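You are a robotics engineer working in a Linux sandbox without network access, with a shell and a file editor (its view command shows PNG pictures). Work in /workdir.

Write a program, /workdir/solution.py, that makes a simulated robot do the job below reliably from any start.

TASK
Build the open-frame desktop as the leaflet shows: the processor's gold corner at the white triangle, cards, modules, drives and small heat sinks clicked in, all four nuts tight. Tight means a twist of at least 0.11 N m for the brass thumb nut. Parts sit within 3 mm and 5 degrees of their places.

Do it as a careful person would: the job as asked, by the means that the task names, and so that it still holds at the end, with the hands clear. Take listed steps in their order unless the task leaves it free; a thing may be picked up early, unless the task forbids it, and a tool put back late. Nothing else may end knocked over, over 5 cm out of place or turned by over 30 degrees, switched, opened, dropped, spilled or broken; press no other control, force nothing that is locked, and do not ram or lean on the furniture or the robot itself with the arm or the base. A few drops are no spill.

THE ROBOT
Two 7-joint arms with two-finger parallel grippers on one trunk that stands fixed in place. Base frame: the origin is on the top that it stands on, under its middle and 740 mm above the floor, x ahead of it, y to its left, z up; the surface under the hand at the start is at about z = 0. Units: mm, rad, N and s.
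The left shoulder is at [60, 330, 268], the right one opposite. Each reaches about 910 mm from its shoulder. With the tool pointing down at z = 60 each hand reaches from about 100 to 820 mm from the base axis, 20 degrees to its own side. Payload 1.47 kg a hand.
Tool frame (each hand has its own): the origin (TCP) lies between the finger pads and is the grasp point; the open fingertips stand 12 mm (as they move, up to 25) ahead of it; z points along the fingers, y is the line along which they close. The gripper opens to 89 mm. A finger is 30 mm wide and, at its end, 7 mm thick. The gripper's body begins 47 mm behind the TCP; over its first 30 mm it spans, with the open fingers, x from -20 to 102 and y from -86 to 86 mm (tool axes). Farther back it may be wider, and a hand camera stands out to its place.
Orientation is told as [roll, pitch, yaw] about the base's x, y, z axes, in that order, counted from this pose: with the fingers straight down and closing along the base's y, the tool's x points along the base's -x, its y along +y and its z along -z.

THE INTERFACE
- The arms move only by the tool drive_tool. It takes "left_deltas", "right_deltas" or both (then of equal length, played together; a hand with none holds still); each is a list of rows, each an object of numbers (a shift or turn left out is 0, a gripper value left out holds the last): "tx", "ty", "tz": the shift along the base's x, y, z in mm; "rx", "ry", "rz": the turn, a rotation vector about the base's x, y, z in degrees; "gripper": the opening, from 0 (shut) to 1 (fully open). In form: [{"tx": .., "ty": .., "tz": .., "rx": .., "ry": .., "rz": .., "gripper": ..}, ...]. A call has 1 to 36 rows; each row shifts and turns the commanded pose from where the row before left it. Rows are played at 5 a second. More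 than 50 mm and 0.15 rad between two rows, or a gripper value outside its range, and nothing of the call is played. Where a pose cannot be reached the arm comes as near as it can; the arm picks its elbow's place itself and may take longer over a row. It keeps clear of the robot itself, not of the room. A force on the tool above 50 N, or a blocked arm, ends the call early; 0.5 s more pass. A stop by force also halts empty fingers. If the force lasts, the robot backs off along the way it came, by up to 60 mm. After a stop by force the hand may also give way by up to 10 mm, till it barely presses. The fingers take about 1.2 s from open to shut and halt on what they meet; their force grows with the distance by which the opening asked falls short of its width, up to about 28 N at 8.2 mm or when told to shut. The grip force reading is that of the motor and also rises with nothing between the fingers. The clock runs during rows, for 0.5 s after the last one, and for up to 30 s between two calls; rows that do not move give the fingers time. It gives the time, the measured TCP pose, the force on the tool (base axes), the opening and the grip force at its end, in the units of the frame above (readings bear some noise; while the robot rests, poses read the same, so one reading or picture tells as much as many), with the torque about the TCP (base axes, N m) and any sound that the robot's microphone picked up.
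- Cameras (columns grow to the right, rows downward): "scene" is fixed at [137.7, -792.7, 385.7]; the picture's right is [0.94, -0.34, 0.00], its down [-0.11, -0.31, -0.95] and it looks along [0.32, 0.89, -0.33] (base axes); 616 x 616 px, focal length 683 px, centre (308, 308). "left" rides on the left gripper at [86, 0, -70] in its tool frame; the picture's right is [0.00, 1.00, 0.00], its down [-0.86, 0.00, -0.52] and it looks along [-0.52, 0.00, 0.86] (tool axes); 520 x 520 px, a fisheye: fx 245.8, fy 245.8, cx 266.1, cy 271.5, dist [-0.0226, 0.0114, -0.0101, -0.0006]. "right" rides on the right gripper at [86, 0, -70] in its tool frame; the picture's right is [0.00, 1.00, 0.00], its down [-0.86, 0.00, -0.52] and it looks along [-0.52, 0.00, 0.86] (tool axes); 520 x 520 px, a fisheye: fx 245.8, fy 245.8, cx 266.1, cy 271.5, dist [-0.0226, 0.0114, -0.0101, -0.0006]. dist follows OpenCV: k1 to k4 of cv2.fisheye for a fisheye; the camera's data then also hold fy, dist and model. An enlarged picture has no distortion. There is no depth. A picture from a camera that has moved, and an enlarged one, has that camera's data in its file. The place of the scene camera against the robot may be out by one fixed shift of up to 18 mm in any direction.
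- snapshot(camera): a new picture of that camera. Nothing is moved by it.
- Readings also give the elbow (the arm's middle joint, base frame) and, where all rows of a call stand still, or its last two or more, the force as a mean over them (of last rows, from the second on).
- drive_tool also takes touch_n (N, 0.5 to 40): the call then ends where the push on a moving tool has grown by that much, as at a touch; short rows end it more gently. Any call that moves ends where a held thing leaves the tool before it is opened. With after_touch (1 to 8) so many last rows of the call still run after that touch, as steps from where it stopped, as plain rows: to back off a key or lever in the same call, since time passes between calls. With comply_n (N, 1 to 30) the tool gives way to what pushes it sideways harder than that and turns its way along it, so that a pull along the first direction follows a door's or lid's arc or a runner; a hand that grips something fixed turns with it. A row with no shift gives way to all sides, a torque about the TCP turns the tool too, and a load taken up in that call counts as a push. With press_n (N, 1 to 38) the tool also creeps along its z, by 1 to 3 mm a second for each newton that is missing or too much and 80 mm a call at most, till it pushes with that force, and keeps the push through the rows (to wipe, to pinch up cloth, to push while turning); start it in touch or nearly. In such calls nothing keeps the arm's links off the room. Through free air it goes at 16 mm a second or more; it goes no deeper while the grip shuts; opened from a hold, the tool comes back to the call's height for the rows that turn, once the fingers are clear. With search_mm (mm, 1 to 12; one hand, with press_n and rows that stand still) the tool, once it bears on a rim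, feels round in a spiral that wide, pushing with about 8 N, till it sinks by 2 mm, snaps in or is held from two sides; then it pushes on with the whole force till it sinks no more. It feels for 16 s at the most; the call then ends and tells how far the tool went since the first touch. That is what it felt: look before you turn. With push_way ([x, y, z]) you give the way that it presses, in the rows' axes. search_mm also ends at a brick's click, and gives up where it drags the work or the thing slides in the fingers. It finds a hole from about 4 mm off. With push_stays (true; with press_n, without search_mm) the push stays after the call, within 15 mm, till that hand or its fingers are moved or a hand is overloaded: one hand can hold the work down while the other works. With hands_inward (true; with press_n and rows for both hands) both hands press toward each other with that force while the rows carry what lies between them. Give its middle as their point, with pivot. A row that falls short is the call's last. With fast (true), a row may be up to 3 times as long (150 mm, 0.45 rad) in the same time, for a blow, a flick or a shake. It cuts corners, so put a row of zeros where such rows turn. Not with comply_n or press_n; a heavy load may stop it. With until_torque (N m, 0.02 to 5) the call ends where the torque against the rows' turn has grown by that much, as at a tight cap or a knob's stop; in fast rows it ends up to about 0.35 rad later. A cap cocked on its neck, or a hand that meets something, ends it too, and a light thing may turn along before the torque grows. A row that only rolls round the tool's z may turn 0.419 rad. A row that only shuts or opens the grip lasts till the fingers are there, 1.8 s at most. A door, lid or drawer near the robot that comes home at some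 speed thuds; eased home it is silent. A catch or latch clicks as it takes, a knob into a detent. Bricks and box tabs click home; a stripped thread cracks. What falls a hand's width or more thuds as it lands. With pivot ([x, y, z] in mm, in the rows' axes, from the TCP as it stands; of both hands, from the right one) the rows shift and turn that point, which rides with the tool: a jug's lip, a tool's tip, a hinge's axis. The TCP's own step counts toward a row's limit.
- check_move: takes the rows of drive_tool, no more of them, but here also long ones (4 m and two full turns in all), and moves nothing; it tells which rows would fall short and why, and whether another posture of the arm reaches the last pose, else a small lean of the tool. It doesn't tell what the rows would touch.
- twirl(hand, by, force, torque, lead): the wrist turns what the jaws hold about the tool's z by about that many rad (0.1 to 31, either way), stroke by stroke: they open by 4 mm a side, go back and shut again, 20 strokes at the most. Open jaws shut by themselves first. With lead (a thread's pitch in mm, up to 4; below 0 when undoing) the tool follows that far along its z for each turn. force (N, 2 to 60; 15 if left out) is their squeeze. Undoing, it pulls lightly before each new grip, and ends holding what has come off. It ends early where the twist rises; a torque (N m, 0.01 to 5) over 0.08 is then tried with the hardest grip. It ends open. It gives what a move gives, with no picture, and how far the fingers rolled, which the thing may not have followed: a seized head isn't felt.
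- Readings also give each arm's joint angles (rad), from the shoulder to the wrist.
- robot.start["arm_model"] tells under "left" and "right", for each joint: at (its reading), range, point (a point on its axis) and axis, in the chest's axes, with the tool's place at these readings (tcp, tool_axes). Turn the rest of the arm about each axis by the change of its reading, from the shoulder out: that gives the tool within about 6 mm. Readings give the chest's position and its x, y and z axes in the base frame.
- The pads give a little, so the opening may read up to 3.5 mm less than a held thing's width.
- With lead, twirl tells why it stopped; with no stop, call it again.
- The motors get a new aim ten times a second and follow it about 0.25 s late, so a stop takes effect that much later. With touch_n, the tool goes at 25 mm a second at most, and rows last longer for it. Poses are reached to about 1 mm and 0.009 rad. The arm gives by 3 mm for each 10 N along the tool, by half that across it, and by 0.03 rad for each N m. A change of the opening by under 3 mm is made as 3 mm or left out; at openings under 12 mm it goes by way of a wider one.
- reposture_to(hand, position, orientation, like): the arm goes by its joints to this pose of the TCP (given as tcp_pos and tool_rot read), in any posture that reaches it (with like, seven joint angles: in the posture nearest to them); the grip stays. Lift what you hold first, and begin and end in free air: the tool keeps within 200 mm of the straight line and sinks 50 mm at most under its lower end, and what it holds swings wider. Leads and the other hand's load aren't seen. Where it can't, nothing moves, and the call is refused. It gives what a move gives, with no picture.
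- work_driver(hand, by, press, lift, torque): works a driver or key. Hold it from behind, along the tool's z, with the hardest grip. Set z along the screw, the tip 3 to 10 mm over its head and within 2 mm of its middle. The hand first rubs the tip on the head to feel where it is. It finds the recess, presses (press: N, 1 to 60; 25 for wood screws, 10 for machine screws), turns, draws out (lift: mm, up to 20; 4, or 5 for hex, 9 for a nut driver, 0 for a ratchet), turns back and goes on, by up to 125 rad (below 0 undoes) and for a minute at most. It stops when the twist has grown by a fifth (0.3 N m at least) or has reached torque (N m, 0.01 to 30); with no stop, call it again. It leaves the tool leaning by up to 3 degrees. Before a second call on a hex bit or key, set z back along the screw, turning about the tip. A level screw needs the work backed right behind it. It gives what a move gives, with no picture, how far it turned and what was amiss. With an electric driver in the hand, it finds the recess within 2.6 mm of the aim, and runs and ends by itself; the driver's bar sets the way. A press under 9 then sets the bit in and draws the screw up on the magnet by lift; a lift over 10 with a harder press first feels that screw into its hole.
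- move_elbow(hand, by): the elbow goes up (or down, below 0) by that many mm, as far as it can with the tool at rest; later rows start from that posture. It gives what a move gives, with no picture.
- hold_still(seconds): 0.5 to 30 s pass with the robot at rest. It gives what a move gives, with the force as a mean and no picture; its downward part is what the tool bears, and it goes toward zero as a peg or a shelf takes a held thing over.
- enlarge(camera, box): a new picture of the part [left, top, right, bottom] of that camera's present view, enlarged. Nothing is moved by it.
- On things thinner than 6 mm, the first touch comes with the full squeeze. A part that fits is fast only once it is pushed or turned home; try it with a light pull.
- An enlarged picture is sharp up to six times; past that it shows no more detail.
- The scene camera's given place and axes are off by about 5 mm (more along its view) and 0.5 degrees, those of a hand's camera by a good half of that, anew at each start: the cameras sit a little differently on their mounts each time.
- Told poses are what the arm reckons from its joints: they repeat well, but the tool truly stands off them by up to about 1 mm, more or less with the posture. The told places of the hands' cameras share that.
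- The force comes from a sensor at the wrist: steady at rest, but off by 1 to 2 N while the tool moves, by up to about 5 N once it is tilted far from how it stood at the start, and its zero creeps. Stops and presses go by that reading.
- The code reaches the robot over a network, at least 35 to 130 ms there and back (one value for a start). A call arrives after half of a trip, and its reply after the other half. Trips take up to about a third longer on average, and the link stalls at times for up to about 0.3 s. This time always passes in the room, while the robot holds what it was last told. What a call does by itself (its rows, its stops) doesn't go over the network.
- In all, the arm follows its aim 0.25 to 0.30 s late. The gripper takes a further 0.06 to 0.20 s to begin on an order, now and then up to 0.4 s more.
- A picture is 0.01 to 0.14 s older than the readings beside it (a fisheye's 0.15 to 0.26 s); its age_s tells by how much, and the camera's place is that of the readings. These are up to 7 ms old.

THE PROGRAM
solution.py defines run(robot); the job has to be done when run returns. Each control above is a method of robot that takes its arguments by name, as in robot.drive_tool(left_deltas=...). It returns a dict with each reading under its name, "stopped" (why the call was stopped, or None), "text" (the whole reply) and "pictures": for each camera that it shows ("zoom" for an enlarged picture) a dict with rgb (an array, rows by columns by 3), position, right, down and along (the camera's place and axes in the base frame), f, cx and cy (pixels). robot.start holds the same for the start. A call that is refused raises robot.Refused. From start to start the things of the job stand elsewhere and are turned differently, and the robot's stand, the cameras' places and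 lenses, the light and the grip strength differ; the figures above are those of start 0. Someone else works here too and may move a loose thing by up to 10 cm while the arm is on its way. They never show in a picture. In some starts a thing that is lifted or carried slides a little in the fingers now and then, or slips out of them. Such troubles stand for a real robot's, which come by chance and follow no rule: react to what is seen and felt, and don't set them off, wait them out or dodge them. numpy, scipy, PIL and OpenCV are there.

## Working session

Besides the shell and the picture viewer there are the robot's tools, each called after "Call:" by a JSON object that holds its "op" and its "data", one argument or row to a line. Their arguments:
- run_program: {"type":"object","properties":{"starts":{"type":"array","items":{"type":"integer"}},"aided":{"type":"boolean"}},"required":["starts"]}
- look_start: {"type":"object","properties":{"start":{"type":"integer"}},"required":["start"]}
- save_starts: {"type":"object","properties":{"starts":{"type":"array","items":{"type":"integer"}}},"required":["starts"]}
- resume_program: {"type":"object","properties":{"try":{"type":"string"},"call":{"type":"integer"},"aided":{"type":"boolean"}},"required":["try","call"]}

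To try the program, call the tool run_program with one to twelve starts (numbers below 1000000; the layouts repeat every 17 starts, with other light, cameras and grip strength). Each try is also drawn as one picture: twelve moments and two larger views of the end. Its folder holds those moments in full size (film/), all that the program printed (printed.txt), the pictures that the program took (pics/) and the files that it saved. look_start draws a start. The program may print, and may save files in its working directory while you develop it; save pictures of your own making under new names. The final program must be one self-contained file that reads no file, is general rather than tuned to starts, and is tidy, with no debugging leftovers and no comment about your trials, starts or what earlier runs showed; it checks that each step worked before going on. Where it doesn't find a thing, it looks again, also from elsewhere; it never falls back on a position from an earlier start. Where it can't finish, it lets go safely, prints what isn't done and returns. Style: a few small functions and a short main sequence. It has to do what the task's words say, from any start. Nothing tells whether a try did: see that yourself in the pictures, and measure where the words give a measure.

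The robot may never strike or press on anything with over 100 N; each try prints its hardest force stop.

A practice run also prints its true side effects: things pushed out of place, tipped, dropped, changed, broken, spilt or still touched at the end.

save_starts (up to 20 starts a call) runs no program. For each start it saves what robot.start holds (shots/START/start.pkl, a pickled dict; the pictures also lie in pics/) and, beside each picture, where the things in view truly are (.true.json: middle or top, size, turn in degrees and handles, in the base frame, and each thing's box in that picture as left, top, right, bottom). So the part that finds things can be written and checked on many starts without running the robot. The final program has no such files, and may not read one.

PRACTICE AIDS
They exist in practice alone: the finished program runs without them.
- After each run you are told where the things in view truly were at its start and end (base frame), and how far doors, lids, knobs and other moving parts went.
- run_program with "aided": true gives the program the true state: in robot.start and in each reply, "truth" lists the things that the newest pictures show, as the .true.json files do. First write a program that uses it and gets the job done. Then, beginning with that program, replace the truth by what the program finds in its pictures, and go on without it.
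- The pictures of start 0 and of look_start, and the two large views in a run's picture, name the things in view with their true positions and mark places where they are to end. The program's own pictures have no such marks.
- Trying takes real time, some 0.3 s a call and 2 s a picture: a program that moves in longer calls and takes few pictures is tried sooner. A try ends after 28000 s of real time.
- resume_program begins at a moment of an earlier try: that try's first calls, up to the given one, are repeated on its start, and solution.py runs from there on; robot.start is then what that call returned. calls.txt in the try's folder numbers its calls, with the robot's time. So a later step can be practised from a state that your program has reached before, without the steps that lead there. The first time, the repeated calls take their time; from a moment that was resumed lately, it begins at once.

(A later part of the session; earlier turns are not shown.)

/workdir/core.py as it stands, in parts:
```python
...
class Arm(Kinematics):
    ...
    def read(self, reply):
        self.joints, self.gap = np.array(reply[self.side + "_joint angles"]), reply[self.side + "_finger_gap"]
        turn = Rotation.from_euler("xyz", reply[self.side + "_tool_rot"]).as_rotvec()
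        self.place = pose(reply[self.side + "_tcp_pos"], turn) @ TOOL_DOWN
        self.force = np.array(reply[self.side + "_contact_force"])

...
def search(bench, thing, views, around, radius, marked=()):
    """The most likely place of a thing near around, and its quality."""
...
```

View /workdir/v/a.png

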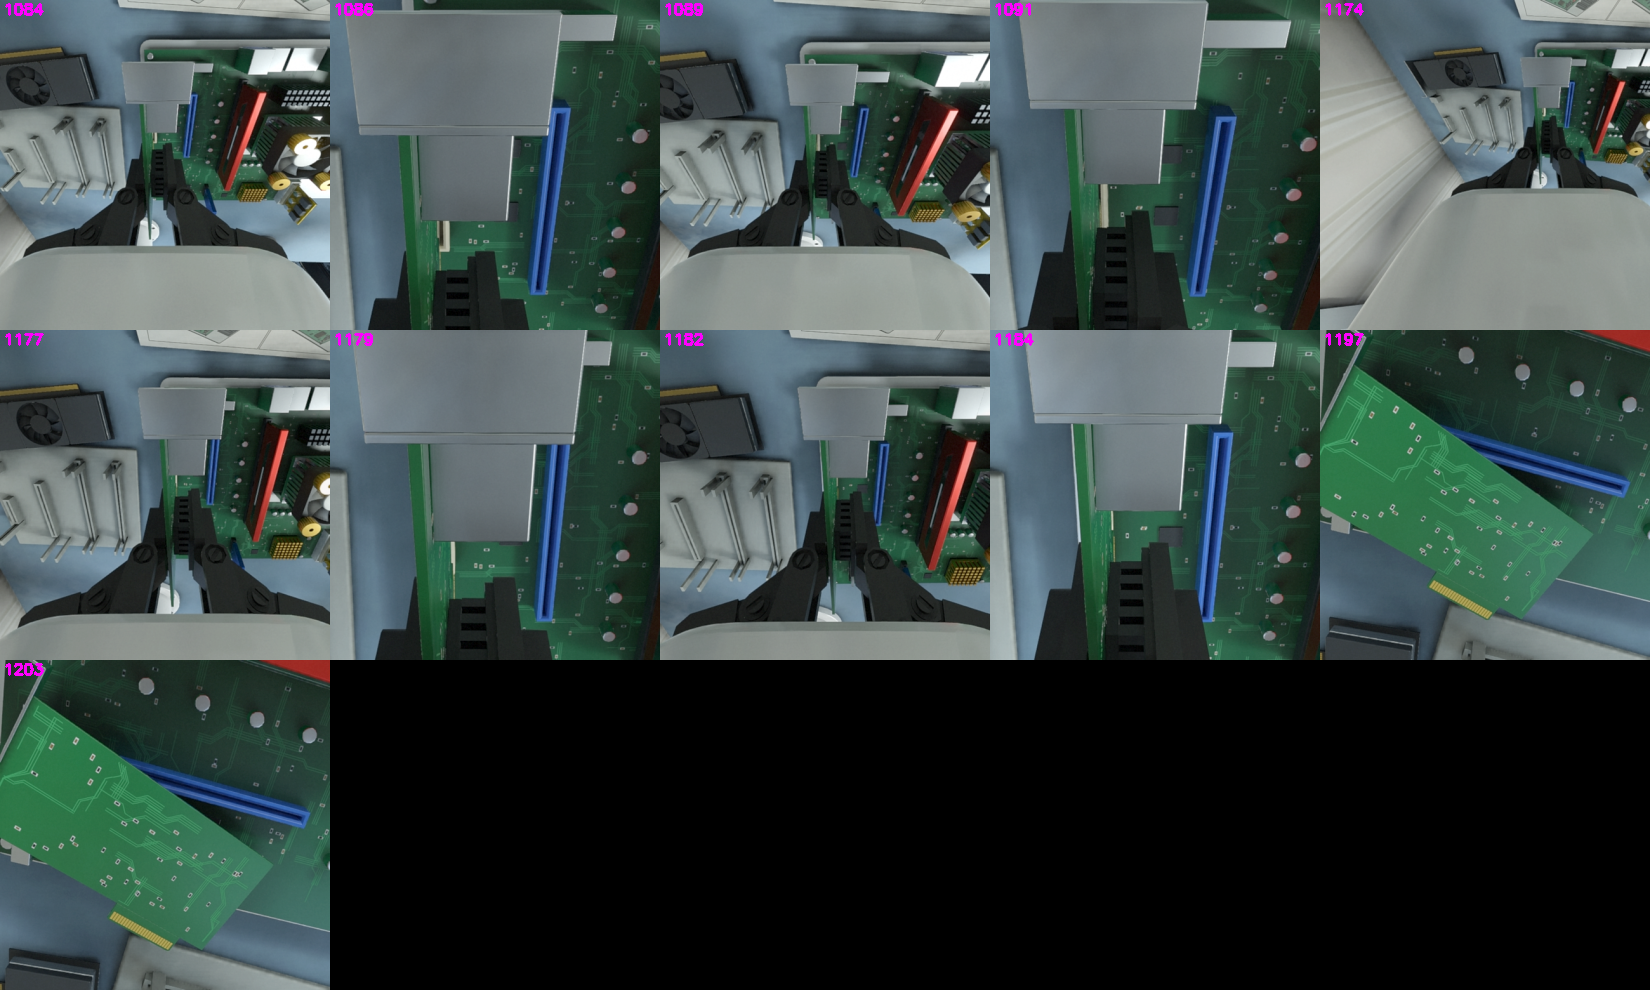

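```bash
cd /workdir; export OMP_NUM_THREADS=1 OPENBLAS_NUM_THREADS=1; cat lg.py; cat devlog.py; python3 lg.py 029 14 15 | cut -c1-330
```

```text
"""lg.py RUN [part indices] [-v] [-b]: compact view of dev.txt (-b: only parts with trouble)"""
import sys,re,glob
verbose='-v' in sys.argv; idx=[int(a) for a in sys.argv[2:] if a[0]!='-']
for f in sorted(glob.glob(f'/workdir/runs/{sys.argv[1]}{"" if "start" in sys.argv[1] else "*"}/dev.txt')):
  print('##',f.split('/')[-2])
  for t in open(f).read().split('=====')[1:]:
    L=t.splitlines(); out=[]; k=int(L[0].split()[0])
    if idx and k not in idx: continue
    if '-b' in sys.argv and 'SAY' not in t.replace('SAY The desk','') and 'RESULT True' in t and 'heard\': \'t' not in t: continue
    if verbose:
        print('\n'.join(l[:200].replace(', ',',').replace("the force on the tool changed by as much as was asked;",'touch') for l in L if (not ' repos ' in l or 'stopped' in l or 'heard' in l) and ' hold_ ' not in l)); continue
    for l in L[1:]:
        w=l.split()
        if l.startswith('STATE'): out.append('@'+w[3]) if w[1][0]!='s' else None
        elif l.startswith('  fit'): out.append('%s%s:%.1f'%({'take':'T','check_hold':'h','check_frame':'f'}.get(w[1],'s'),w[3][2:],sum(x*x for x in eval(re.search(r'd (\[.*?\])',l).group(1)))**.5))
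        elif l.startswith('search') and 'TROUBLE' not in l: out.append('S'+re.search(r'r(\d+) q(\S+)',l).group(1)+'q'+re.search(r' q\d(\S+)',l).group(1)+(lambda m:'e%.0f'%sum(x*x for x in eval(m.group(1)))**.5 if m else '')(re.search(r'err (\[.*?\])',l)))
        elif l.startswith('choose') and 'TROUBLE' not in l: m=re.search(r'(left|right) (\[.*\])',l); g=eval(m.group(2)); out.append(m.group(1)[0].upper()+str([x[0] for x in g]).replace(' ','')) if g[0][3] else None
        elif l.startswith('HEIGHT'): z='z%s'%eval(re.search(r'\[.*?\]',l).group(0))[2]; out.append(z) if z!=out[-1] else None
        elif l.startswith(('press_home','screw_down','roll_home')) and 'TROUBLE' not in l: out.append(w[1][0]+w[2][0])
        elif l.startswith(('SAY','RESULT F')): out.append('{'+re.sub(r'the | of the fingers|'+L[0].split(None,1)[1],'',l.split(': ')[-1]).strip()[:40]+'}')
        elif 'heard' in l and 'TEXT' not in l: out.append('<'+re.search(r"'heard': '(.*?)'",l).group(1)+'>')
        elif l.startswith('walls_felt'): out.append('W'+w[2])
        elif l.startswith('INJECT'): out.append('**'+w[1]+'**')
        elif l.startswith('GAVE'): out.append('GAVEUP')
        elif 'pivot' in l: out.append('%')
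        elif 'search_mm' in l: out.append('~')
        elif 'passed its limit' in l or 'left the' in l or 'REFUSED' in l or 'blocked' in l: out.append('!R' if 'REFUSED' in l else '!'+l.strip()[:12]+l[-50:])
    print(L[0].strip()[:9],*out)
"""logging wrappers used only while developing"""
import pickle,time,sys,os,functools,numpy as np,cv2
sys.path.insert(0,'/workdir')
LOG=open('dev.txt','w'); N=[0]; T0=time.time(); TRUTH={}; ROBOT=[None]; FITS=[]; JOINTS=False
def log(*a): print(*a,file=LOG,flush=True)
def r(x,n=1): return (np.round(np.asarray(x,float),n)+0).tolist()
JLAST={}; HP=[]; CAP=[1e9]; DROP=[]; BENCH=[None]; PLAN={}; GL=[None]; DICE=np.random.default_rng()
class GiveUp(BaseException): pass
def callers():
    f=sys._getframe(); out=[]
    while f: out.append(f.f_code.co_name); f=f.f_back
    return out
def inject(spy,name,k):
    arms=[a for a in BENCH[0].arms if a.held]
    if len(arms)!=1: return
    a=arms[0]; who=callers(); phase=DROP[0]; side=a.side
    if k.get('hand',side)!=side or a.other.side+'_deltas' in k or name=='enlarge': return
    if not (phase=='low' and 'pick' in who and 'touch_n' not in k and name=='drive_tool' or phase=='lift' and 'check_hold' in who or phase=='carry' and name=='reposture_to' or phase=='hover' and 'offer' in who and 'check_hold' in who): return
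    DROP.clear(); G=GL[0]
    if phase=='carry':
        j=a.joints+DICE.uniform(.15,.9)*(np.array(k['like'])-a.joints); t=a.tool(j)
        try: spy.reposture_to(hand=side,position=t[:3,3].tolist(),orientation=G['Rotation'].from_matrix((t@G['inv'](G['TOOL_DOWN']))[:3,:3]).as_euler('xyz').tolist(),like=j.tolist())
        except spy.Refused: pass
    log('INJECT',phase,spy.last[side+'_tcp_pos'])
    spy.drive_tool(**{side+'_deltas':[{'gripper':min(1,(a.gap+14)/89)}]*2}); spy.drive_tool(**{side+'_deltas':[{'gripper':0}]})
class Spy:
    def __init__(s,robot): pickle.dump(robot.start,open('start.pkl','wb')); s._r=robot; s.start=robot.start; s.Refused=robot.Refused; s.last=None
    def __getattr__(s,name):
        f=getattr(s._r,name)
        def g(**k):
            if N[0]>CAP[0]: CAP[0]=1e9; raise GiveUp()
            if DROP: inject(s,name,k)
            N[0]+=1
            try: rep=f(**k)
            except s.Refused as e: log(N[0],name,'REFUSED',e); raise
            for t in rep.get('truth') or []: TRUTH.setdefault(t['name'],[]).append((N[0],t))
            if name not in('enlarge','snapshot'):
                s.last=rep; opts={a:b for a,b in k.items() if not a.endswith('_deltas') and a not in('like','position','orientation')}
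                side=k.get('hand') or ('left' if 'left_deltas' in k else 'right' if 'right_deltas' in k else None)
                rows=k.get(str(side)+'_deltas'); d=''
                if rows: d='%dx'%len(rows)+str({a:round(b*(1 if a=='gripper' else len(rows)),2) for a,b in rows[0].items() if abs(b)>.004 or a=='gripper'})
                extra={a:b for a,b in rep.items() if b and 'joints allow' not in a and not a.startswith(('left','right','chest','stopped in','hardest')) and a not in('text','pictures','time','truth','stops so far','head pan, tilt')}
                if 'stopped' in extra: extra['stopped']=extra['stopped'].split(':',1)[-1][:55]
                if side: log(' ',N[0],'t%.0f'%rep['time'],name[:5],side[0],d.replace("'",''),str(opts).replace("'",''),'->',r(rep[side+'_tcp_pos']),'F',r(rep[side+'_contact_force']),'g',rep[side+'_finger_gap'],extra or '',*(['J',r(rep[side+'_joint angles'],2),'E',r(rep[side+'_elbow'],0)] if name=='twirl' or 'blocked' in str(rep['stopped']) or JOINTS else []))
                if name=='hold_still' and 'bear' in callers(): log('     BEAR',[r(rep[sd+'_contact_force'],2) for sd in('left','right')])
                if name=='reposture_to':
                    dj=np.array(rep[side+'_joint angles'])-k['like']
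                    if np.abs(dj).max()>.2: log('     UNLIKE',r(k['like'],2),r(rep[side+'_joint angles'],2),'from',r(JLAST.get(side,0),2))
                for sd in('left','right'): JLAST[sd]=rep[sd+'_joint angles']
                hp=[l for l in rep['text'].split('\n') if l.startswith('hardest')]
                if hp!=HP: HP[:]=hp; log('     HARD',hp)
                if 'search_mm' in k or (rep.get('heard') and rep['heard']!='snap'): log('     TEXT',' | '.join(l for l in rep['text'].split('\n') if not l.startswith(('left_','right_','chest','time')))[:600])
            return rep
        return g
def truths(name): return TRUTH.get(name,TRUTH.get('brass '+name,[]))[-12:]
def near(name,p):
    c=[t['centre'] for n,t in TRUTH.get(name,TRUTH.get('brass '+name,[]))[-12:]]
    return r(min((p-np.array(x) for x in c),key=np.linalg.norm)) if c else ''
def install(G):
    log('ENV',{k:v for k,v in os.environ.items() if 'THREAD' in k},cv2.getNumThreads())
    fit0=G['fit']; depth=[0]
    def wrap(name,show=None):
        f=G[name]
        @functools.wraps(f)
        def g(*a,**k):
            t0=time.time(); depth[0]+=1
            try: out=f(*a,**k)
            except G['Trouble'] as e: log(name,'TROUBLE',e); raise
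            finally: depth[0]-=1
            if show: log(name,show(a,k,out),'(%.1fs)'%(time.time()-t0))
            return out
        G[name]=g
    wrap('search',lambda a,k,o:'%s r%d q%.2f at %s up %s err %s'%(a[1].name,a[4],o[1],r(G['placed'](o[0],a[1].shape.middle)),r(o[0][2,:3],2),near(a[1].name,G['placed'](o[0],a[1].shape.middle))))
    s0=G['search_strayed']
    def search_strayed(bench,part,views,around,radius,marked=()):
        save_state(bench,'s%d'%N[0]); out=s0(bench,part,views,around,radius,marked)
        pickle.dump(dict(k=bench.parts.index(part),first=part.first_place,olds=[[o.station[2] is v.station[2] for o in bench.first_views].index(True) for v in marked],views=[pack(v) for v in views],around=around,radius=radius,out=out,truth=truths(part.name)),open('stray_%d.pkl'%N[0],'wb'))
        log('  truth',[(n,t['centre'],t['tilt']) for n,t in truths(part.name)[-(4 if 'nut' in part.name else 2 if 'memory' in part.name else 1):]]); return out
    G['search_strayed']=search_strayed; GL[0]=G
    wrap('calibrate',lambda a,k,o:'%s q%.2f %s'%(a[1].side,o,r(G['step_between'](np.eye(4),a[1].mount)*[1,1,1,1e3,1e3,1e3])))
    wrap('choose',lambda a,k,o:'%s %s %s'%(a[1].name,o[0].side,[(r(g.widths[0]),r(g.tools[0,:3,3],0),r(g.tools[0,:3,2],2),r(g.costs[0])) for g in o[1]]))
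    for n in('locate','meeting','take','offer','lay_down'): wrap(n)
    wrap('roll_home',lambda a,k,o:'ROLLED %s'%o); wrap('press_home',lambda a,k,o:'PRESSED %s'%o); wrap('screw_down',lambda a,k,o:'SCREWED %s after %.1f'%(o,a[1].turned))
    wrap('walls_felt',lambda a,k,o:'WALLS %d idle %s x %s'%(len(o),r(a[1]),r(a[0].held.place[:3,0],2)))
    f1=G['follow']
    def follow(bench,thing,views):
        p=thing.place; f1(bench,thing,views); log('follow',thing.name,r(G['step_between'](p,thing.place)*[1,1,1,57,57,57]))
    G['follow']=follow
    m0=G['measure']
    def measure(thing,view,spread,wide,others,axes=np.eye(4),stretch=0.,rivals=()):
        shape,guess=thing.shape,thing.place; out=m0(thing,view,spread,wide,others,axes,stretch,rivals); who=sys._getframe(1).f_code.co_name
        c=G['pose'](shape.middle); d=G['step_between'](guess@c,out[0]@c); R=axes[:3,:3]; v=view
        log('  fit',who,'#%d'%N[0],'q%.2f'%out[1],'d',r(d[:3]@R,2),r(d[3:]@R*57.3),'f%d'%v.lens['f'],'err',near(thing.name,(out[0]@c)[:3,3]))
        os.makedirs('ov',exist_ok=True)
        im=(255*(v.rgb/255)**.7).astype(np.uint8); p=G['placed'](out[0],shape.edges[0]); p=p[v.sees(p,[(shape,out[0])]+list(others))]
        u=np.rint(v.pixels(p)).astype(int); im[u[:,1],u[:,0]]=im[u[:,1]+1,u[:,0]]=im[u[:,1],u[:,0]+1]=(255,0,255); cv2.imwrite('ov/%04d_%s.jpg'%(N[0],who),im[:,:,::-1])
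        pickle.dump(dict(solids=shape.solids,guess=guess,out=out,spread=spread,axes=axes,others=[(s.solids,p) for s,p in others],views=[pack(v)]),open('ov/%04d_%s.pkl'%(N[0],who),'wb'))
        return out
    G['measure']=measure
def install_work(G):
    i0,h0,s0,f0=G['install'],G['height_above'],G['survey'],G['find_parts']
    def install(bench,part):
        k=bench.parts.index(part); log('=====',k,part.name); save_state(bench,k); BENCH[0]=bench; CAP[0]=N[0]+600; DROP[:]=[PLAN[k]] if k in PLAN else []
        try: i0(bench,part)
        except GiveUp: log('GAVE UP')
        CAP[0]=1e9; DROP.clear()
        log('RESULT',part.done); failed=not part.done; part.done=True
        if failed:
            print('FAILED',part.name); part.local=part.place; part.base=None
            for a in bench.arms:
                if a.held: a.held=None; a.open_to(89)
    def height_above(bench,part,seat):
        d=G['step_between'](bench.frame.place@seat,part.place); log('HEIGHT',sys._getframe(1).f_code.co_name[:4],r(d[:3]@bench.frame.place[:3,:3],1)); return h0(bench,part,seat)
    def survey(bench): s0(bench); save_state(bench,'survey'); log('walls',bench.back,bench.left)
    def find_parts(bench,views): save_views(views,'views.pkl'); f0(bench,views)
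    def say(*a):
        log('SAY',*a)
        if not PLAN: print(*a)
    G.update(install=install,height_above=height_above,survey=survey,find_parts=find_parts,print=say)
def save_state(b,tag):
    things=[b.frame,b.leaflet,*b.racks,*b.parts]; bases=things+list(b.arms)
    pickle.dump(dict(n=N[0],walls=(b.back,b.left),unknown=(b.unknown.poses,b.unknown.half,b.unknown.radius),arms=[(a.mount,a.tint,a.aim,a.first_view.lens) for a in b.arms],
      things=[(t.name,t.local,bases.index(t.base) if t.base else None,(getattr(t,'done',False),getattr(t,'strayed',False))) for t in things]),open('state_%s.pkl'%tag,'wb')); log('STATE',tag,'call',N[0],'real %.0f'%(time.time()-T0),'cpu %.0f'%time.process_time())
def load_state(G,b,path):
    s=pickle.load(open(path,'rb')); things=[b.frame,b.leaflet,*b.racks,*b.parts]; bases=things+list(b.arms); N[0]=s['n']
    b.set_walls(*s['walls']); b.unknown=G['Boxes'](*s['unknown'])
    for a,(m,g,aim,_) in zip(b.arms,s['arms']): a.mount[:]=m; a.aim=aim
    for t,(n,l,k,done) in zip(things,s['things']): t.local=l; t.base=None if k is None else bases[k]; t.done,t.strayed=done
def resume(G,robot,run,tag):
    s=int(run.split('start')[1]); st=pickle.load(open(f'/workdir/shots/{s%17}/start.pkl','rb')) if not os.path.exists(f'/workdir/runs/{run}/start.pkl') else pickle.load(open(f'/workdir/runs/{run}/start.pkl','rb'))
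    now=robot.start; robot.start=st; b=G['Bench'](robot); pickle.dump(st,open('start.pkl','wb'))
    rep=robot._r.hold_still(seconds=0.5) 
    for a in b.arms: a.read(rep)
    log('resumed',[r(a.joints,2) for a in b.arms])
    load_state(G,b,f'/workdir/runs/{run}/state_{tag}.pkl'); N[0]+=1
    return b
def pack(v): return dict(jpg=cv2.imencode('.png',v.rgb)[1],lens=v.lens,told=v.told,mount=v.mount.copy(),gains=v.gains,riders=[(s.solids,p) for s,p in v.riders])
def save_views(views,name): pickle.dump([pack(v) for v in views],open(name,'wb'))
def final(spy):
    b=BENCH[0]; N0=N[0]
    if b is None or not TRUTH: return
    CAP[0]=1e9
    try: b.look(b.frame.outline(),420)
    except Exception: pass
    spy.snapshot(camera='scene'); out=[]; fy=truths('computer frame')[-1][1]['yaw']
    for name,L in TRUTH.items():
        for t in {tuple(t['centre']):t for n,t in L if n==L[-1][0]}.values():
            dy=(t['yaw']-fy+45)%90-45
            if np.linalg.norm(np.array(t['centre'])[:2]-b.frame.middle[:2])<200 and (t['tilt']>1 or abs(dy)>1.5): out.append('%s t%d y%d'%(name.split()[0][:6],t['tilt'],dy))
    print('ASKEW',*out); log('ASKEW',*out)
## 029_start77
15 graphi @1182 S22q.72 L[15.4] T.73:0.2 h.67:0.4 h.64:4.8 f.43:1.2 h.63:0.1 f.31:0.3 z8.7 z-0.1 z-0.2 f.39:0.6 <snap> PT
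14 networ @1234 S22q.68 L[62.0,1.6] T.57:0.7 h.42:0.7 h.46:0.8 T.44:2.9 h.61:4.3 h.36:1.2 f.44:1.4 h.35:0.3 f.45:0.2 z9.4 z-1.6 z-2.3 f.15:0.5 <snap> PT
## 029_start78
14 networ @1090 S22q.39 L[1.6] T.55:1.0 h.34:1.6 h.36:0.8 f.51:1.9 h.39:1.4 f.50:0.3 z8.3 z6.9 ~ z0.8 z0.9 z0.6 f.40:2.2 <snap> PT
15 graphi @1150 S22q.69 L[15.4] T.64:0.8 h.68:0.5 h.42:0.3 f.26:1.7 h.44:0.3 f.20:0.4 z8.8 z-1.2 z-1.3 f.28:0.8 <snap> PT
## 029_start79
15 graphi @943 S22q.70 L[15.4] T.65:0.3 h.58:0.6 h.73:0.1 f.35:0.9 h.70:0.3 f.25:0.3 z9.3 z3.7 ~ z-0.2 z-0.3 f.41:0.3 <snap> PT
14 networ @997 S22q.57 L[38.0,10.6] T.44:0.3 h.45:0.9 h.34:2.1 T.55:1.6 h.48:0.6 h.59:1.0 T.50:0.7 h.51:0.5 h.42:0.6 T.59:1.8 h.57:0.3 !R h.31:1.1 T.49:1.6 h.39:0.7 h.49:0.0 T.60:1.1 {keeps changing hands} h.51:0.7 h.52:4.1 f.46:1.5 h.50:0.6 f.47:0.4 z8.5 z0.9 z0.3 f.22:1.4 PF f.21:0.1 PF {is not home} S600q.64 S22q.14 S600q.63 
## 029_start80
14 networ @1276 S22q.53 L[24.0,1.6] T.49:0.7 h.35:0.6 h.37:0.3 T.44:0.7 h.42:0.8 h.29:1.2 f.54:1.4 h.29:0.4 f.52:0.4 z8.5 z0.0 z-0.9 f.42:1.2 <snap> PT
15 graphi @1344 S22q.66 L[15.4,15.4] T.40:1.2 h.65:0.8 h.71:0.3 T.65:1.5 h.67:1.2 h.61:0.4 f.24:0.9 h.58:0.3 f.16:0.2 z9.2 z-0.6 z-0.8 f.35:0.7 <snap> PT
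## 029_start81
14 networ @1016 S22q.57 L[22.5,10.6] T.61:0.5 h.51:0.5 !1038 t2370 rtool; the commanded pose is now the measured one'} {slipped out} S600q.56 S22q.56 L[52.0,1.6] T.59:0.5 h.47:0.4 h.46:0.5 T.43:1.7 h.24:0.8 h.12:3.0 f.42:1.5 h.08:1.4 f.38:0.6 z9.0 z9.1 ~ z3.9 z4.2 % z3.8 z4.1 % z3.7 z3.9 ~ z4.1 z4.0 % z3.8 z4.0 {does not go in} 
15 graphi @1297 S22q.65 L[15.4] T.62:0.7 h.57:1.7 h.71:1.6 f.24:1.1 h.74:0.4 f.14:0.3 z8.2 z5.2 ~ z0.2 z0.3 f.30:0.8 <snap> PT
## 029_start82
15 graphi @1231 S22q.55 L[15.4] T.55:0.6 h.44:0.6 h.60:0.6 f.33:1.0 h.62:0.7 f.25:0.2 z8.3 z3.9 ~ z-0.5 f.27:0.5 <snap> PT
14 networ @1286 S22q.57 L[24.0,1.6] T.41:1.0 h.37:1.3 h.40:1.1 T.49:2.0 h.52:3.1 h.45:1.5 f.42:1.0 h.47:0.4 f.44:0.0 z8.8 z4.3 ~ z-5.2 z-5.1 f.12:0.5 PF f.13:0.5 PF {is not home} S600q.48 S22q.11 S600q.51 S22q.17 S600q.54 S22q.17 {was not found} S600q.62 S22q.56 L[1.0] T.51:1.0 h.52:2.9 h.33:1.2 f.32:0.4 h.30:0.5 f.25:0.3 z8.9 z
## 029_start83
14 networ @1118 S22q.48 L[10.6] T.64:1.5 h.47:0.7 h.64:0.8 f.41:1.8 h.44:0.5 f.34:0.1 z8.4 z0.1 z0.2 f.42:1.8 <snap> PT
15 graphi @1170 S22q.63 L[47.7,15.4] T.62:1.6 h.49:0.9 h.47:0.3 T.71:4.5 h.63:1.7 h.65:1.1 f.25:1.3 h.66:0.5 f.14:0.3 z9.4 z-1.4 f.14:1.4 <snap> PT
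## 029_start84
14 networ @907 S22q.67 L[1.0,1.6] T.61:0.8 h.31:1.2 h.46:0.8 T.46:1.4 h.43:1.4 h.45:0.6 f.48:0.4 h.40:0.3 f.49:0.2 z8.3 z0.1 z0.0 f.36:0.9 <snap> PT
15 graphi @982 S22q.67 L[47.7,15.4] T.55:0.3 h.54:0.3 h.51:0.2 T.71:3.4 h.65:0.5 h.57:0.8 f.22:0.7 h.58:0.1 f.13:0.4 z9.1 z-0.7 z-1.3 f.14:0.9 <snap> PT
## 029_start85
14 networ @3523 S22q.51 L[22.5,10.6] T.51:1.2 h.47:1.0 h.30:1.3 T.39:1.1 h.29:1.1 h.31:2.2 f.36:1.1 h.40:1.0 f.41:1.1 z9.1 z4.2 ~ z-0.1 z-0.2 f.20:0.1 <snap> PT
15 graphi @3603 S22q.71 L[15.4] T.75:0.8 h.69:0.9 h.75:0.3 f.21:1.1 h.75:1.0 f.16:0.5 z8.9 z-0.4 z-0.5 f.16:1.0 <snap> PT
## 029_start86
14 networ @915 S22q.56 L[22.5,24.0] T.51:0.6 h.57:1.2 h.49:6.2 T.41:2.2 h.43:0.8 !R h.31:0.3 f.48:2.0 h.34:0.3 f.44:0.2 z9.3 z1.3 z0.8 f.17:1.4 <snap> PT
15 graphi @997 S22q.66 L[47.7,15.4] T.55:0.2 h.51:0.8 <thud> !TEXT heard: e tool; the commanded pose is now the measured one {slipped out} !1016 t2249 rtool; the commanded pose is now the measured one'} S600q.85 S22q.67 L[47.7,15.4] T.61:0.7 h.50:0.4 h.55:0.6 T.65:3.0 h.55:0.6 h.66:1.8 f.27:1.1 h.66:0.7 f.21:0.2 z9.6 z-0.9 z-1.1
## 029_start90
14 networ @1094 S22q.42 L[24.0] T.35:0.8 h.38:0.8 h.39:0.2 f.27:2.6 h.34:0.5 f.30:0.7 z8.7 z5.3 ~ z0.3 z-0.2 f.44:0.5 <snap> PT
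15 graphi @1150 S22q.74 L[15.4] T.69:0.3 h.60:0.4 h.73:0.3 f.20:0.8 h.74:0.5 f.14:0.5 z8.7 z4.0 ~ z-0.3 z-0.2 f.37:0.4 <snap> PT
## 029_start91
14 networ @903 S22q.50 L[22.5,10.6] T.51:0.9 h.47:0.8 h.08:3.0 T.22:2.9 h.28:0.5 !R h.28:1.4 f.04:1.9 h.30:0.6 f.40:0.9 h.34:0.6 f.37:0.2 z8.1 z6.4 ~ z1.2 f.18:0.6 <snap> PT
15 graphi @1000 S22q.56 L[62.0,15.4] T.58:0.4 h.57:0.5 !R h.64:1.5 T.58:1.3 h.48:0.7 h.50:0.8 f.22:0.8 h.50:1.6 f.12:0.3 z9.8 z5.2 ~ z0.8 z0.9 f.13:1.0 <snap> PT
```

```bash
cd /workdir; cat src/f_models.py; cat exp.py exp_sub.py; cat build.py
```

```text
# ---------------------------------------------------------------- the things of the job
# The frame's x points to the drive bays and its y to the ports. A part's origin is the middle of what goes into its seat.

#<FRAME
BOARD = 20
SOCKET = np.array([-3, 25])
STUDS = [(-25, -25), (25, 25), (-25, 25), (25, -25)]
# Colour, middle, size and height above the board.
SLOTS = {"memory 1": ("black", -66, 25, 7, 138.5, 7), "memory 2": ("black", 60, 25, 7, 138.5, 7),
         "graphics": ("blue", -118, 35, 7.1, 89.6, 10), "network": ("white", -162, 35, 7.1, 39.6, 10),
         "power": ("white", 56, -88, 15.6, 56.6, 10), "flash": ("black", -78, -88, 6.8, 25.5, 6.5),
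         "coin": ("black", -142, -88, 8.7, 25.5, 10), "chipset": ("grey", -4, -88, 27.8, 27.8, 2.5),
         "regulator": ("grey", -3, 80, 49.8, 9.8, 2.3)}
BAYS = {"orange": (131, -30), "teal": (131, 15), "purple": (131, 60)}
FRAME = ([box("white", -175, 175, -130, 130, 0, 10), block("green", -48, 0, 244, 244, BOARD - 1.6, BOARD),
          block("black", *SOCKET, 43, 43, BOARD, BOARD + 3.8), block("gold", *SOCKET, 32.1, 32.1, BOARD, BOARD + 4),
          box("black", 92, 170, -46, 76, 10, 12), box("steel", -168, -104, 103, 111, BOARD, BOARD + 11.5)]
         + [block(colour, x, y, x_size, y_size, BOARD, BOARD + top) for colour, x, y, x_size, y_size, top in SLOTS.values()]
         + [block("black", x, y, 76.5, 16, 12, 38.4) for x, y in BAYS.values()]
         + [box("steel", x0, x1, 104, 124, BOARD, BOARD + top) for x0, x1, top in
            ((-78, -61, 28), (-56, -40, 16), (-34, -4, 12), (2, 20, 30), (27, 42, 16))]
         + [block("black", x, y, size, size, BOARD, BOARD + 0.5) for x, y, size in
            ((-134, 60, 8), (-134, 30, 10), (-110, -85, 14), (-42, -65, 8), (-42, -105, 10))])
FRAME_BODY = bounds(FRAME) + Boxes.of([(x, x, y, y, BOARD, 78, 2.5) for x, y in SOCKET + STUDS]
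                                      + [(-110, -90, -60, 95, BOARD, BOARD + 8), (-40, 40, -60, -30, BOARD, BOARD + 8)])
#>
#<LEAFLET
LEAFLET = [prism("white", [(0, 0), (262, 150), (0, 150)], -212, 212, 1)]
LEAFLET_SLOPE = pose(turn=np.arctan2(150, 262) * Y)
LEAFLET_BODY = Boxes.of([(0, 80, -215, 215, -40, 302, 6)]).at(LEAFLET_SLOPE)
#>
#<PARTS_RACK
DRIVE_HOLDERS = {"orange": (132, 40, 8), "teal": (132, 85, 8), "purple": (132, -5, 8)}
MEMORY_HOLDERS = {"memory 2": (44, 0, 8), "memory 1": (0, 0, 8)}
PARTS_RACK = ([box("grey", -58, 179, -29, 109, 0, 8), block("grey", 0, 0, 22, 22, 8, 18), block("grey", 55, 70, 15.6, 56.6, 8, 18),
               block("grey", 10, 75, 13, 23, 8, 28), block("grey", -35, 74, 8.7, 25.5, 8, 18)]
              + [block("grey", x, y, 76.5, 16, 8, 30) for x, y, _ in DRIVE_HOLDERS.values()])
#>
#<CARD_RACK
CARD_RACK = ([box("grey", -119, 68, -83.5, 83.5, 0, 8), block("grey", -54.4, -10, 7, 89.6, 8, 17.5),
              block("grey", -101.4, -11.4, 7, 39.6, 8, 17.5), block("grey", -101, 53, 12, 11, 8, 18),
              block("grey", -101.4, -38, 8, 8, 8, 45)] + [block("grey", x, -63, 3, 8, 8, 45) for x in (-57, -37)]
             + [block("grey", x, 0, 7, 138.5, 8, 14) for x in (0, 44)]
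             + [block("grey", x, y, 13, 8, 8, 35) for x in (0, 44) for y in (-62, 62)])
#>
#<PROCESSOR
PROCESSOR = [block("green", 0, 0, 37.2, 37.2, 0, 1.2), block("grey", 0, 0, 30.75, 30.75, 1.2, 4.7),
             prism("gold", [(-14.2, -14.2), (0, -14.2), (-14.2, 0)], 4.7, 4.8)]
#>
#<CHIPSET_SINK
CHIPSET_SINK = ([block("black", 0, 0, 34, 34, 0, 2), block("brass", 0, 0, 34, 34, 2, 13.9)]
                + [block("gold", x, y, 3, 3, 13.9, 14) for x, y in itertools.product(np.linspace(-15.5, 15.5, 7), repeat=2)])
#>
#<REGULATOR_SINK
REGULATOR_SINK = ([block("black", 0, 0, 56, 16, 0, P(5.3))]
                  + [block("black", x, y, 3, 3, 5, 22) for x in np.linspace(-26.5, 26.5, 11) for y in (-6.5, 0, 6.5)])
#>
#<COOLER
PINS = [*itertools.product(np.linspace(-28.5, 28.5, 13), np.linspace(-17.5, 17.5, 8)),
        *itertools.product(np.linspace(-17.5, 17.5, 8), (-28.5, -23, 23, 28.5))]
COOLER = ([block("grey", 0, 0, 60, 60, 0, 5), block("steel", 0, 0, 60, 38, 5, 25.9), block("steel", 0, 0, 38, 60, 5, 25.9)]
          + [block("white", x, y, 2.9, 2.9, 25.9, 26) for x, y in PINS] + [rod("black", x, y, 2.3, 5, 5.1) for x, y in STUDS])
#>
#<FAN
FAN = ([block("dark", 0, 0, 60, 60, 0, 15), rod("steel", 0, 0, 28.5, 15, 15.05), rod("white", 0, 0, 12.3, 15, 15.1)]
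       + [rod("black", x, y, 2.3, 15, 15.1) for x, y in STUDS])
FAN_ON_STUDS = moved(FAN[:3] + [rod("grey", x, y, 1.9, 15, 24) for x, y in STUDS], pose((*SOCKET, BOARD + 36)))
#>
#<NUT
NUT = [rod("ochre", 0, 0, P(4.5), 0, 3), rod("ochre", 0, 0, P(8.6), P(3), 11), rod("any", 0, 0, P(2.1), 11, 11.1)]
#>
#<MEMORY
MEMORY = [block("green", 0, 0, 1.4, 133, 0, 8), block("gold", 0, 0, 1.5, 131, 1.2, 5.4), block("red", 0, 0, 6.5, 132, 8, 36),
          block("steel", 0, 0, 6.6, 90, 18.8, 25.2)]
#>
#<POWER
POWER = ([block("white", 0, 0, P(10), P(51), 0, P(12)), block("yellow", 0, 0, 1.6, P(51.8), 12, P(41.8))]
         + [block("dark", 0, y * 17, P(12.6), P(10.5), P(28.3), P(39.5)) for y in (-1, 0, 1)]
         + [rod("any", y * 17, P(20), P(3.8), -6.5, 6.5, 0) for y in (-1, 0, 1)])
#>
#<FLASH
FLASH = [block("green", 0, 0, 1.4, 20, 0, 8), block("gold", 0, 0, 1.5, 18, 1.2, 5.4), block("blue", 0, 0, P(6.2), P(22.8), 8, P(44))]
#>
#<COIN
COIN = [rod("grey", 0, 10, 10, -1.6, 1.6, 0)]
#>
#<NETWORK
BRACKET = [box("steel", -2.7, 15.2, 82, 83, 10, 72), box("steel", -2.7, 15.2, 83, 92.5, 71.5, 72)]
NETWORK = BRACKET + [block("gold", 0, 0, 1.7, 32, 1.2, 5.4), block("green", 0, 0, 1.6, 33.8, 0, 10),
                     box("green", -0.8, 0.8, -30, 82, 10, 62), box("black", 0.8, 9.8, 0, 24, 24, 48),
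                     box("grey", 0.8, 14, 60.5, 82, 18, 34), box("grey", 0.8, 14, 60.5, 82, 40, 56)]
GRAPHICS = BRACKET + [block("gold", 0, 0, 1.7, 82, 1.2, 5.4), block("black", 0, 0, 1.6, 83.8, 0, 10),
                      box("black", -0.8, 0.8, -66, 82, 10, 62), box("dark", 0.8, 14.6, -62, 70, 12.3, 59.7),
                      box("grey", 0.8, 8, -62, 70, 59.7, 60), rod("steel", 2, 36, 22.3, 14.6, 14.7, 0),
                      rod("dark", 2, 36, 9.8, 14.6, 14.8, 0)]
#>
#<DRIVE
DRIVE_CAP = [(89.5, 34.3), (104.5, 34.3), (106, 32.9), (106, -32.9), (104.5, -34.3), (89.5, -34.3)]


def drive(colour):
    return [block("dark", 0, 0, 70, 9.6, 0, 91), block("white", 0, 0, 59, 9.8, 31, 67), block(colour, 0, 0, 59, 9.8, 67, 82),
            prism(colour, DRIVE_CAP, -5.8, 5.8, 1)]
#>
import sys; sys.path.insert(0,'/workdir')
import devlog
_run=run
def run(robot):
    devlog.install(globals()); devlog.install_work(globals())
    spy=devlog.Spy(robot); _run(spy); devlog.final(spy)
import sys; sys.path.insert(0,'/workdir')
import devlog
_run=run
def run(robot):
    devlog.install(globals()); devlog.install_work(globals())
    dice=devlog.DICE; s0=globals()['survey']; o0=globals()['offer']; shoved=set()
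    def survey(bench):
        s0(bench); KEEP=[9,14,15,12,13]
        devlog.PLAN[13]=str(dice.choice(['lift','carry']))
        bench.steps=[[bench.parts[k]] for k in KEEP]
    def offer(bench,arm,doubting=True):
        seat=o0(bench,arm,doubting); p=arm.held
        if doubting and p.topples and p not in shoved:
            shoved.add(p)
            if dice.random()<.5:
                d=dice.choice([-1,1])*dice.uniform(4.6,6); w=p.place; devlog.log('SHOVE',p.name,round(d,1))
                arm.slide(pose(d*w[:3,0])@arm.aim,speed=20); p.put(w,arm)
        return seat
    globals().update(survey=survey,offer=offer)
    spy=devlog.Spy(robot); _run(spy); devlog.final(spy)
import glob,sys,re
def text(f):
    s=open(f).read()
    s=re.sub(r'^#[<>].*\n','',s,flags=re.M)
    return re.sub(r'\bP\((-?[\d.]+)\)',lambda m:'%g'%(round(float(m.group(1)),1)+0),s).strip('\n')
core='\n\n\n'.join(text(f) for f in sorted(glob.glob('/workdir/src/[a-z]_*.py')))+'\n'
open('/workdir/core.py','w').write(core)
if len(sys.argv)>1:
    open('/workdir/solution.py','w').write(core+''.join('\n\n'+open(f).read() for f in sys.argv[1:] if f!='final'))
```

```bash
cd /workdir; export OMP_NUM_THREADS=1 OPENBLAS_NUM_THREADS=1; cat > t44.py <<'E'
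import re,glob,sys
for idx in map(int,sys.argv[1:]):
  print('=== part',idx)
  for f in sorted(glob.glob('runs/02[3-9]*/dev.txt')+glob.glob('runs/03[2-9]*/dev.txt')):
    for t in open(f).read().split('=====')[1:]:
        L=t.splitlines()
        if int(L[0].split()[0])!=idx: continue
        out=[]; g=None; H=[]; q=[]
        for l in L:
            if l.startswith('choose') and 'TROUBLE' not in l:
                m=re.search(r'(left|right) (\[.*\])',l); g=(m.group(1)[0],eval(m.group(2))[-1])
            elif l.startswith('  fit check_hold'): q.append(l.split()[3][2:])
            elif l.startswith('HEIGHT'):
                h=eval(re.search(r'\[.*?\]',l).group(0))
                if h[2]<12: H.append(h)
            elif 'search_mm' in l: H.append('~')
            elif 'snap' in l: H.append('S')
            elif l.startswith(('SAY','RESULT')) and H:
                hs=[h for h in H if not isinstance(h,str)]
                print(f[5:8],f.split('start')[1][:3].strip('/'),g[0],g[1][0],g[1][1],g[1][2],'q',q[-1],hs[0] if hs else '', hs[1] if len(hs)>1 else '','~'*H.count('~'),hs[-1] if hs else '','S' if 'S' in H else l[-22:]); H=[]
E
python3 t44.py 14 | sed 's/, /,/g; s/\.0\b//g'
```

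```text
=== part 14
023 52 r 25 [28,12,58] [-0.5,0,-0.87] q .33 [0.4,0.4,9.2] [0,0.6,0.7]  [-2.3,2.1,0.1] S
023 53 l 11.4 [5,12,44] [-0.01,0,-1] q .40 [0.1,0.2,8.9] [0.9,0.1,2.4] ~ [1.3,1.2,1.2] S
023 54 l 2.6 [0,-1,76] [0,0,-1] q .47 [0.7,-0.1,8.9] [0.3,0.3,-0.4]  [0.6,0.9,-0.7] S
023 55 l 2.5 [-1,-1,76] [0.01,0,-1] q .37 [0.8,0.2,9.1] [0.2,0,0.3]  [0.3,1.5,0.1] S
023 56 l 25.1 [18,12,44] [0.01,0,-1] q .25 [0.7,0,8.7] [0.1,0.1,-0.1]  [-0.5,0.3,-0.3] S
023 57 r 11.5 [4,12,44] [-0.01,0,-1] q .42 [0.5,0.2,8.9] [-0.2,0.1,-0.3]  [-0.4,0.6,-0.2] S
023 58 r 11.4 [4,12,43] [-0.01,0,-1] q .36 [-0.4,-0.2,8.9] [0.2,0.1,0.1]  [0.1,0.4,0.1] S
023 59 l 25 [30,12,55] [-0.7,0,-0.71] q .42 [-0.5,0,8.9] [-0.7,0.4,0.6]  [0.6,1.6,-0.3] S
023 60 r 2.6 [0,39,76] [0,-0.01,-1] q .30 [0.5,-0.1,9.1] [0.1,0.2,0.7]  [-0.6,1.6,-0.3] S
023 61 l 11.3 [5,7,54] [-0.01,0.26,-0.97] q .43 [0.1,-0.1,9.6] [0,0,0.7]  [0.4,0,0.6] S
023 62 r 2.6 [0,-14,71] [0.01,0.5,-0.87] q .34 [-0.1,0.8,9.2] [0.3,0.7,3] ~ [-0.4,0.9,-0.8] S
026 63 r 11.4 [4,12,43] [-0.01,0,-1] q .29 [0.2,0,9] [0.1,0.3,0.1]  [0.4,0.3,0] S
026 64 r 11.6 [4,13,47] [-0.01,-0.01,-1] q .19 [1,0.3,8.6] [0.5,0,-0.1]  [0.7,-0.4,-0.2] twork card is not home
026 64 l 11.6 [5,12,43] [-0.01,0,-1] q .15 [-0.1,0.1,9] [-0.1,-0.2,0]  [0,-0.8,0] S
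026 65 r 2.6 [-1,-1,81] [0.01,-0.01,-1] q .42 [-0.1,0.6,9.2] [-0.6,0.9,4] ~ [-2.6,-2.4,-1] rk card does not go in
026 65 r 2.6 [0,-2,82] [-0.01,-0.01,-1] q .49 [-1.2,0.4,8.7] [-0.5,0,-0.9]  [-3.1,-0.2,-0.6] S
026 66 l 11.5 [5,12,50] [-0.01,0.01,-1] q .46 [-0.6,0.5,8.4] [0.7,0.6,3.5] ~ [0.5,0.9,-2.1] S
026 67 r 2.5 [0,-4,74] [0,0.27,-0.96] q .44 [0.6,0.3,9.1] [0.3,-0.3,0.5]  [-0.4,-0.1,0.6] S
026 68 r 11.4 [4,12,42] [-0.01,-0.01,-1] q .33 [0.1,0.2,9.2] [0.6,0.1,0.5]  [0.6,0.4,0.8] S
026 70 l 11.4 [4,12,44] [0,0.02,-1] q .45 [0.5,-0.8,8.9] [0.3,0.1,0.2]  [0.3,0.5,-0.1] S
026 71 r 11.5 [3,12,44] [-0.01,-0.01,-1] q .41 [-0.3,-0.1,8.8] [0.1,0,-0.1]  [0,0,-0.2] S
026 72 r 2.6 [0,-1,75] [0,0,-1] q .36 [0.7,-0.2,9.4] [0.6,0.9,3.9] ~ [0.5,0.8,0.2] S
026 75 r 11.3 [5,12,42] [0,0,-1] q .45 [0.7,0.3,9] [-0.4,0.8,0.5]  [-0.1,0.8,0.4] S
026 76 l 24.9 [30,12,55] [-0.7,0,-0.71] q .40 [-0.7,-0.1,9.6] [-0.1,0.4,0.2]  [0.2,1,-0.2] S
029 77 r 2.4 [0,35,75] [0,-0.01,-1] q .35 [0.2,0.6,9.4] [0.4,-0.1,-1.6]  [-0.3,1.1,-2.3] S
029 78 l 2.6 [-1,-3,72] [0,0.27,-0.96] q .39 [-0.1,-0.2,8.3] [0.2,-0.2,6.9] ~ [1.8,-1,0.6] S
029 79 r 2.6 [0,-3,74] [0.01,0.26,-0.97] q .50 [0.5,0,8.5] [0.1,0,0.9]  [-0.7,1.6,0.3] twork card is not home
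029 80 r 2.5 [0,12,78] [0,0.26,-0.97] q .29 [0,-0.1,8.5] [0.5,0,0]  [0.7,1.5,-0.9] S
029 81 r 2.6 [0,-17,55] [0,0,-1] q .08 [-0.1,-0.5,9] [-0.8,-0.4,9.1] ~~ [-0.4,-2.2,4] rk card does not go in
029 81 r 2.6 [1,-17,49] [-0.01,0,-1] q .12 [-0.1,-1.2,8.9] [-0.3,-1.4,7.8] ~~ [0.1,-1.1,7.9] rk card does not go in
029 81 l 2.6 [0,-1,77] [0.01,0,-1] q .43 [1.4,0.5,9] [0.5,0.2,0.6]  [-0.7,-0.5,0.3] S
029 82 r 2.5 [-1,-1,73] [-0.02,0,-1] q .47 [-0.4,-0.2,8.8] [-0.9,0.6,4.3] ~ [-5.2,1.8,-5.1] twork card is not home
029 82 l 2.1 [-15,83,88] [0.25,-0.02,-0.97] q .30 [0,-0.3,8.9] [0.1,0.9,-2.5]  [1.9,5.9,-5.3] S
029 83 l 11.4 [4,17,52] [0.01,-0.27,-0.96] q .44 [0.1,0.1,8.4] [0.1,0.5,0.1]  [0.1,0.9,0.2] S
029 84 r 11.3 [5,7,54] [0,0.25,-0.97] q .40 [-0.3,0,8.3] [0.2,0.5,0.1]  [-0.1,0.9,0] S
029 85 r 11.5 [4,12,41] [-0.01,0,-1] q .40 [0.2,0.4,9.1] [0.7,0.3,4.2] ~ [0.8,0.3,-0.2] S
029 86 r 24.9 [27,12,59] [-0.5,0,-0.87] q .34 [0.3,-0.1,9.3] [0.8,1.7,1.3]  [-2,3.3,0.8] S
029 90 l 25 [23,12,55] [-0.26,0,-0.97] q .34 [-0.6,0.5,8.7] [0,0.9,5.3] ~ [0.4,0.2,-0.2] S
029 91 r 11.3 [4,12,44] [-0.01,0,-1] q .34 [-0.2,-1.5,8.1] [0.4,0.1,6.4] ~ [0.8,1.4,1.2] S
```

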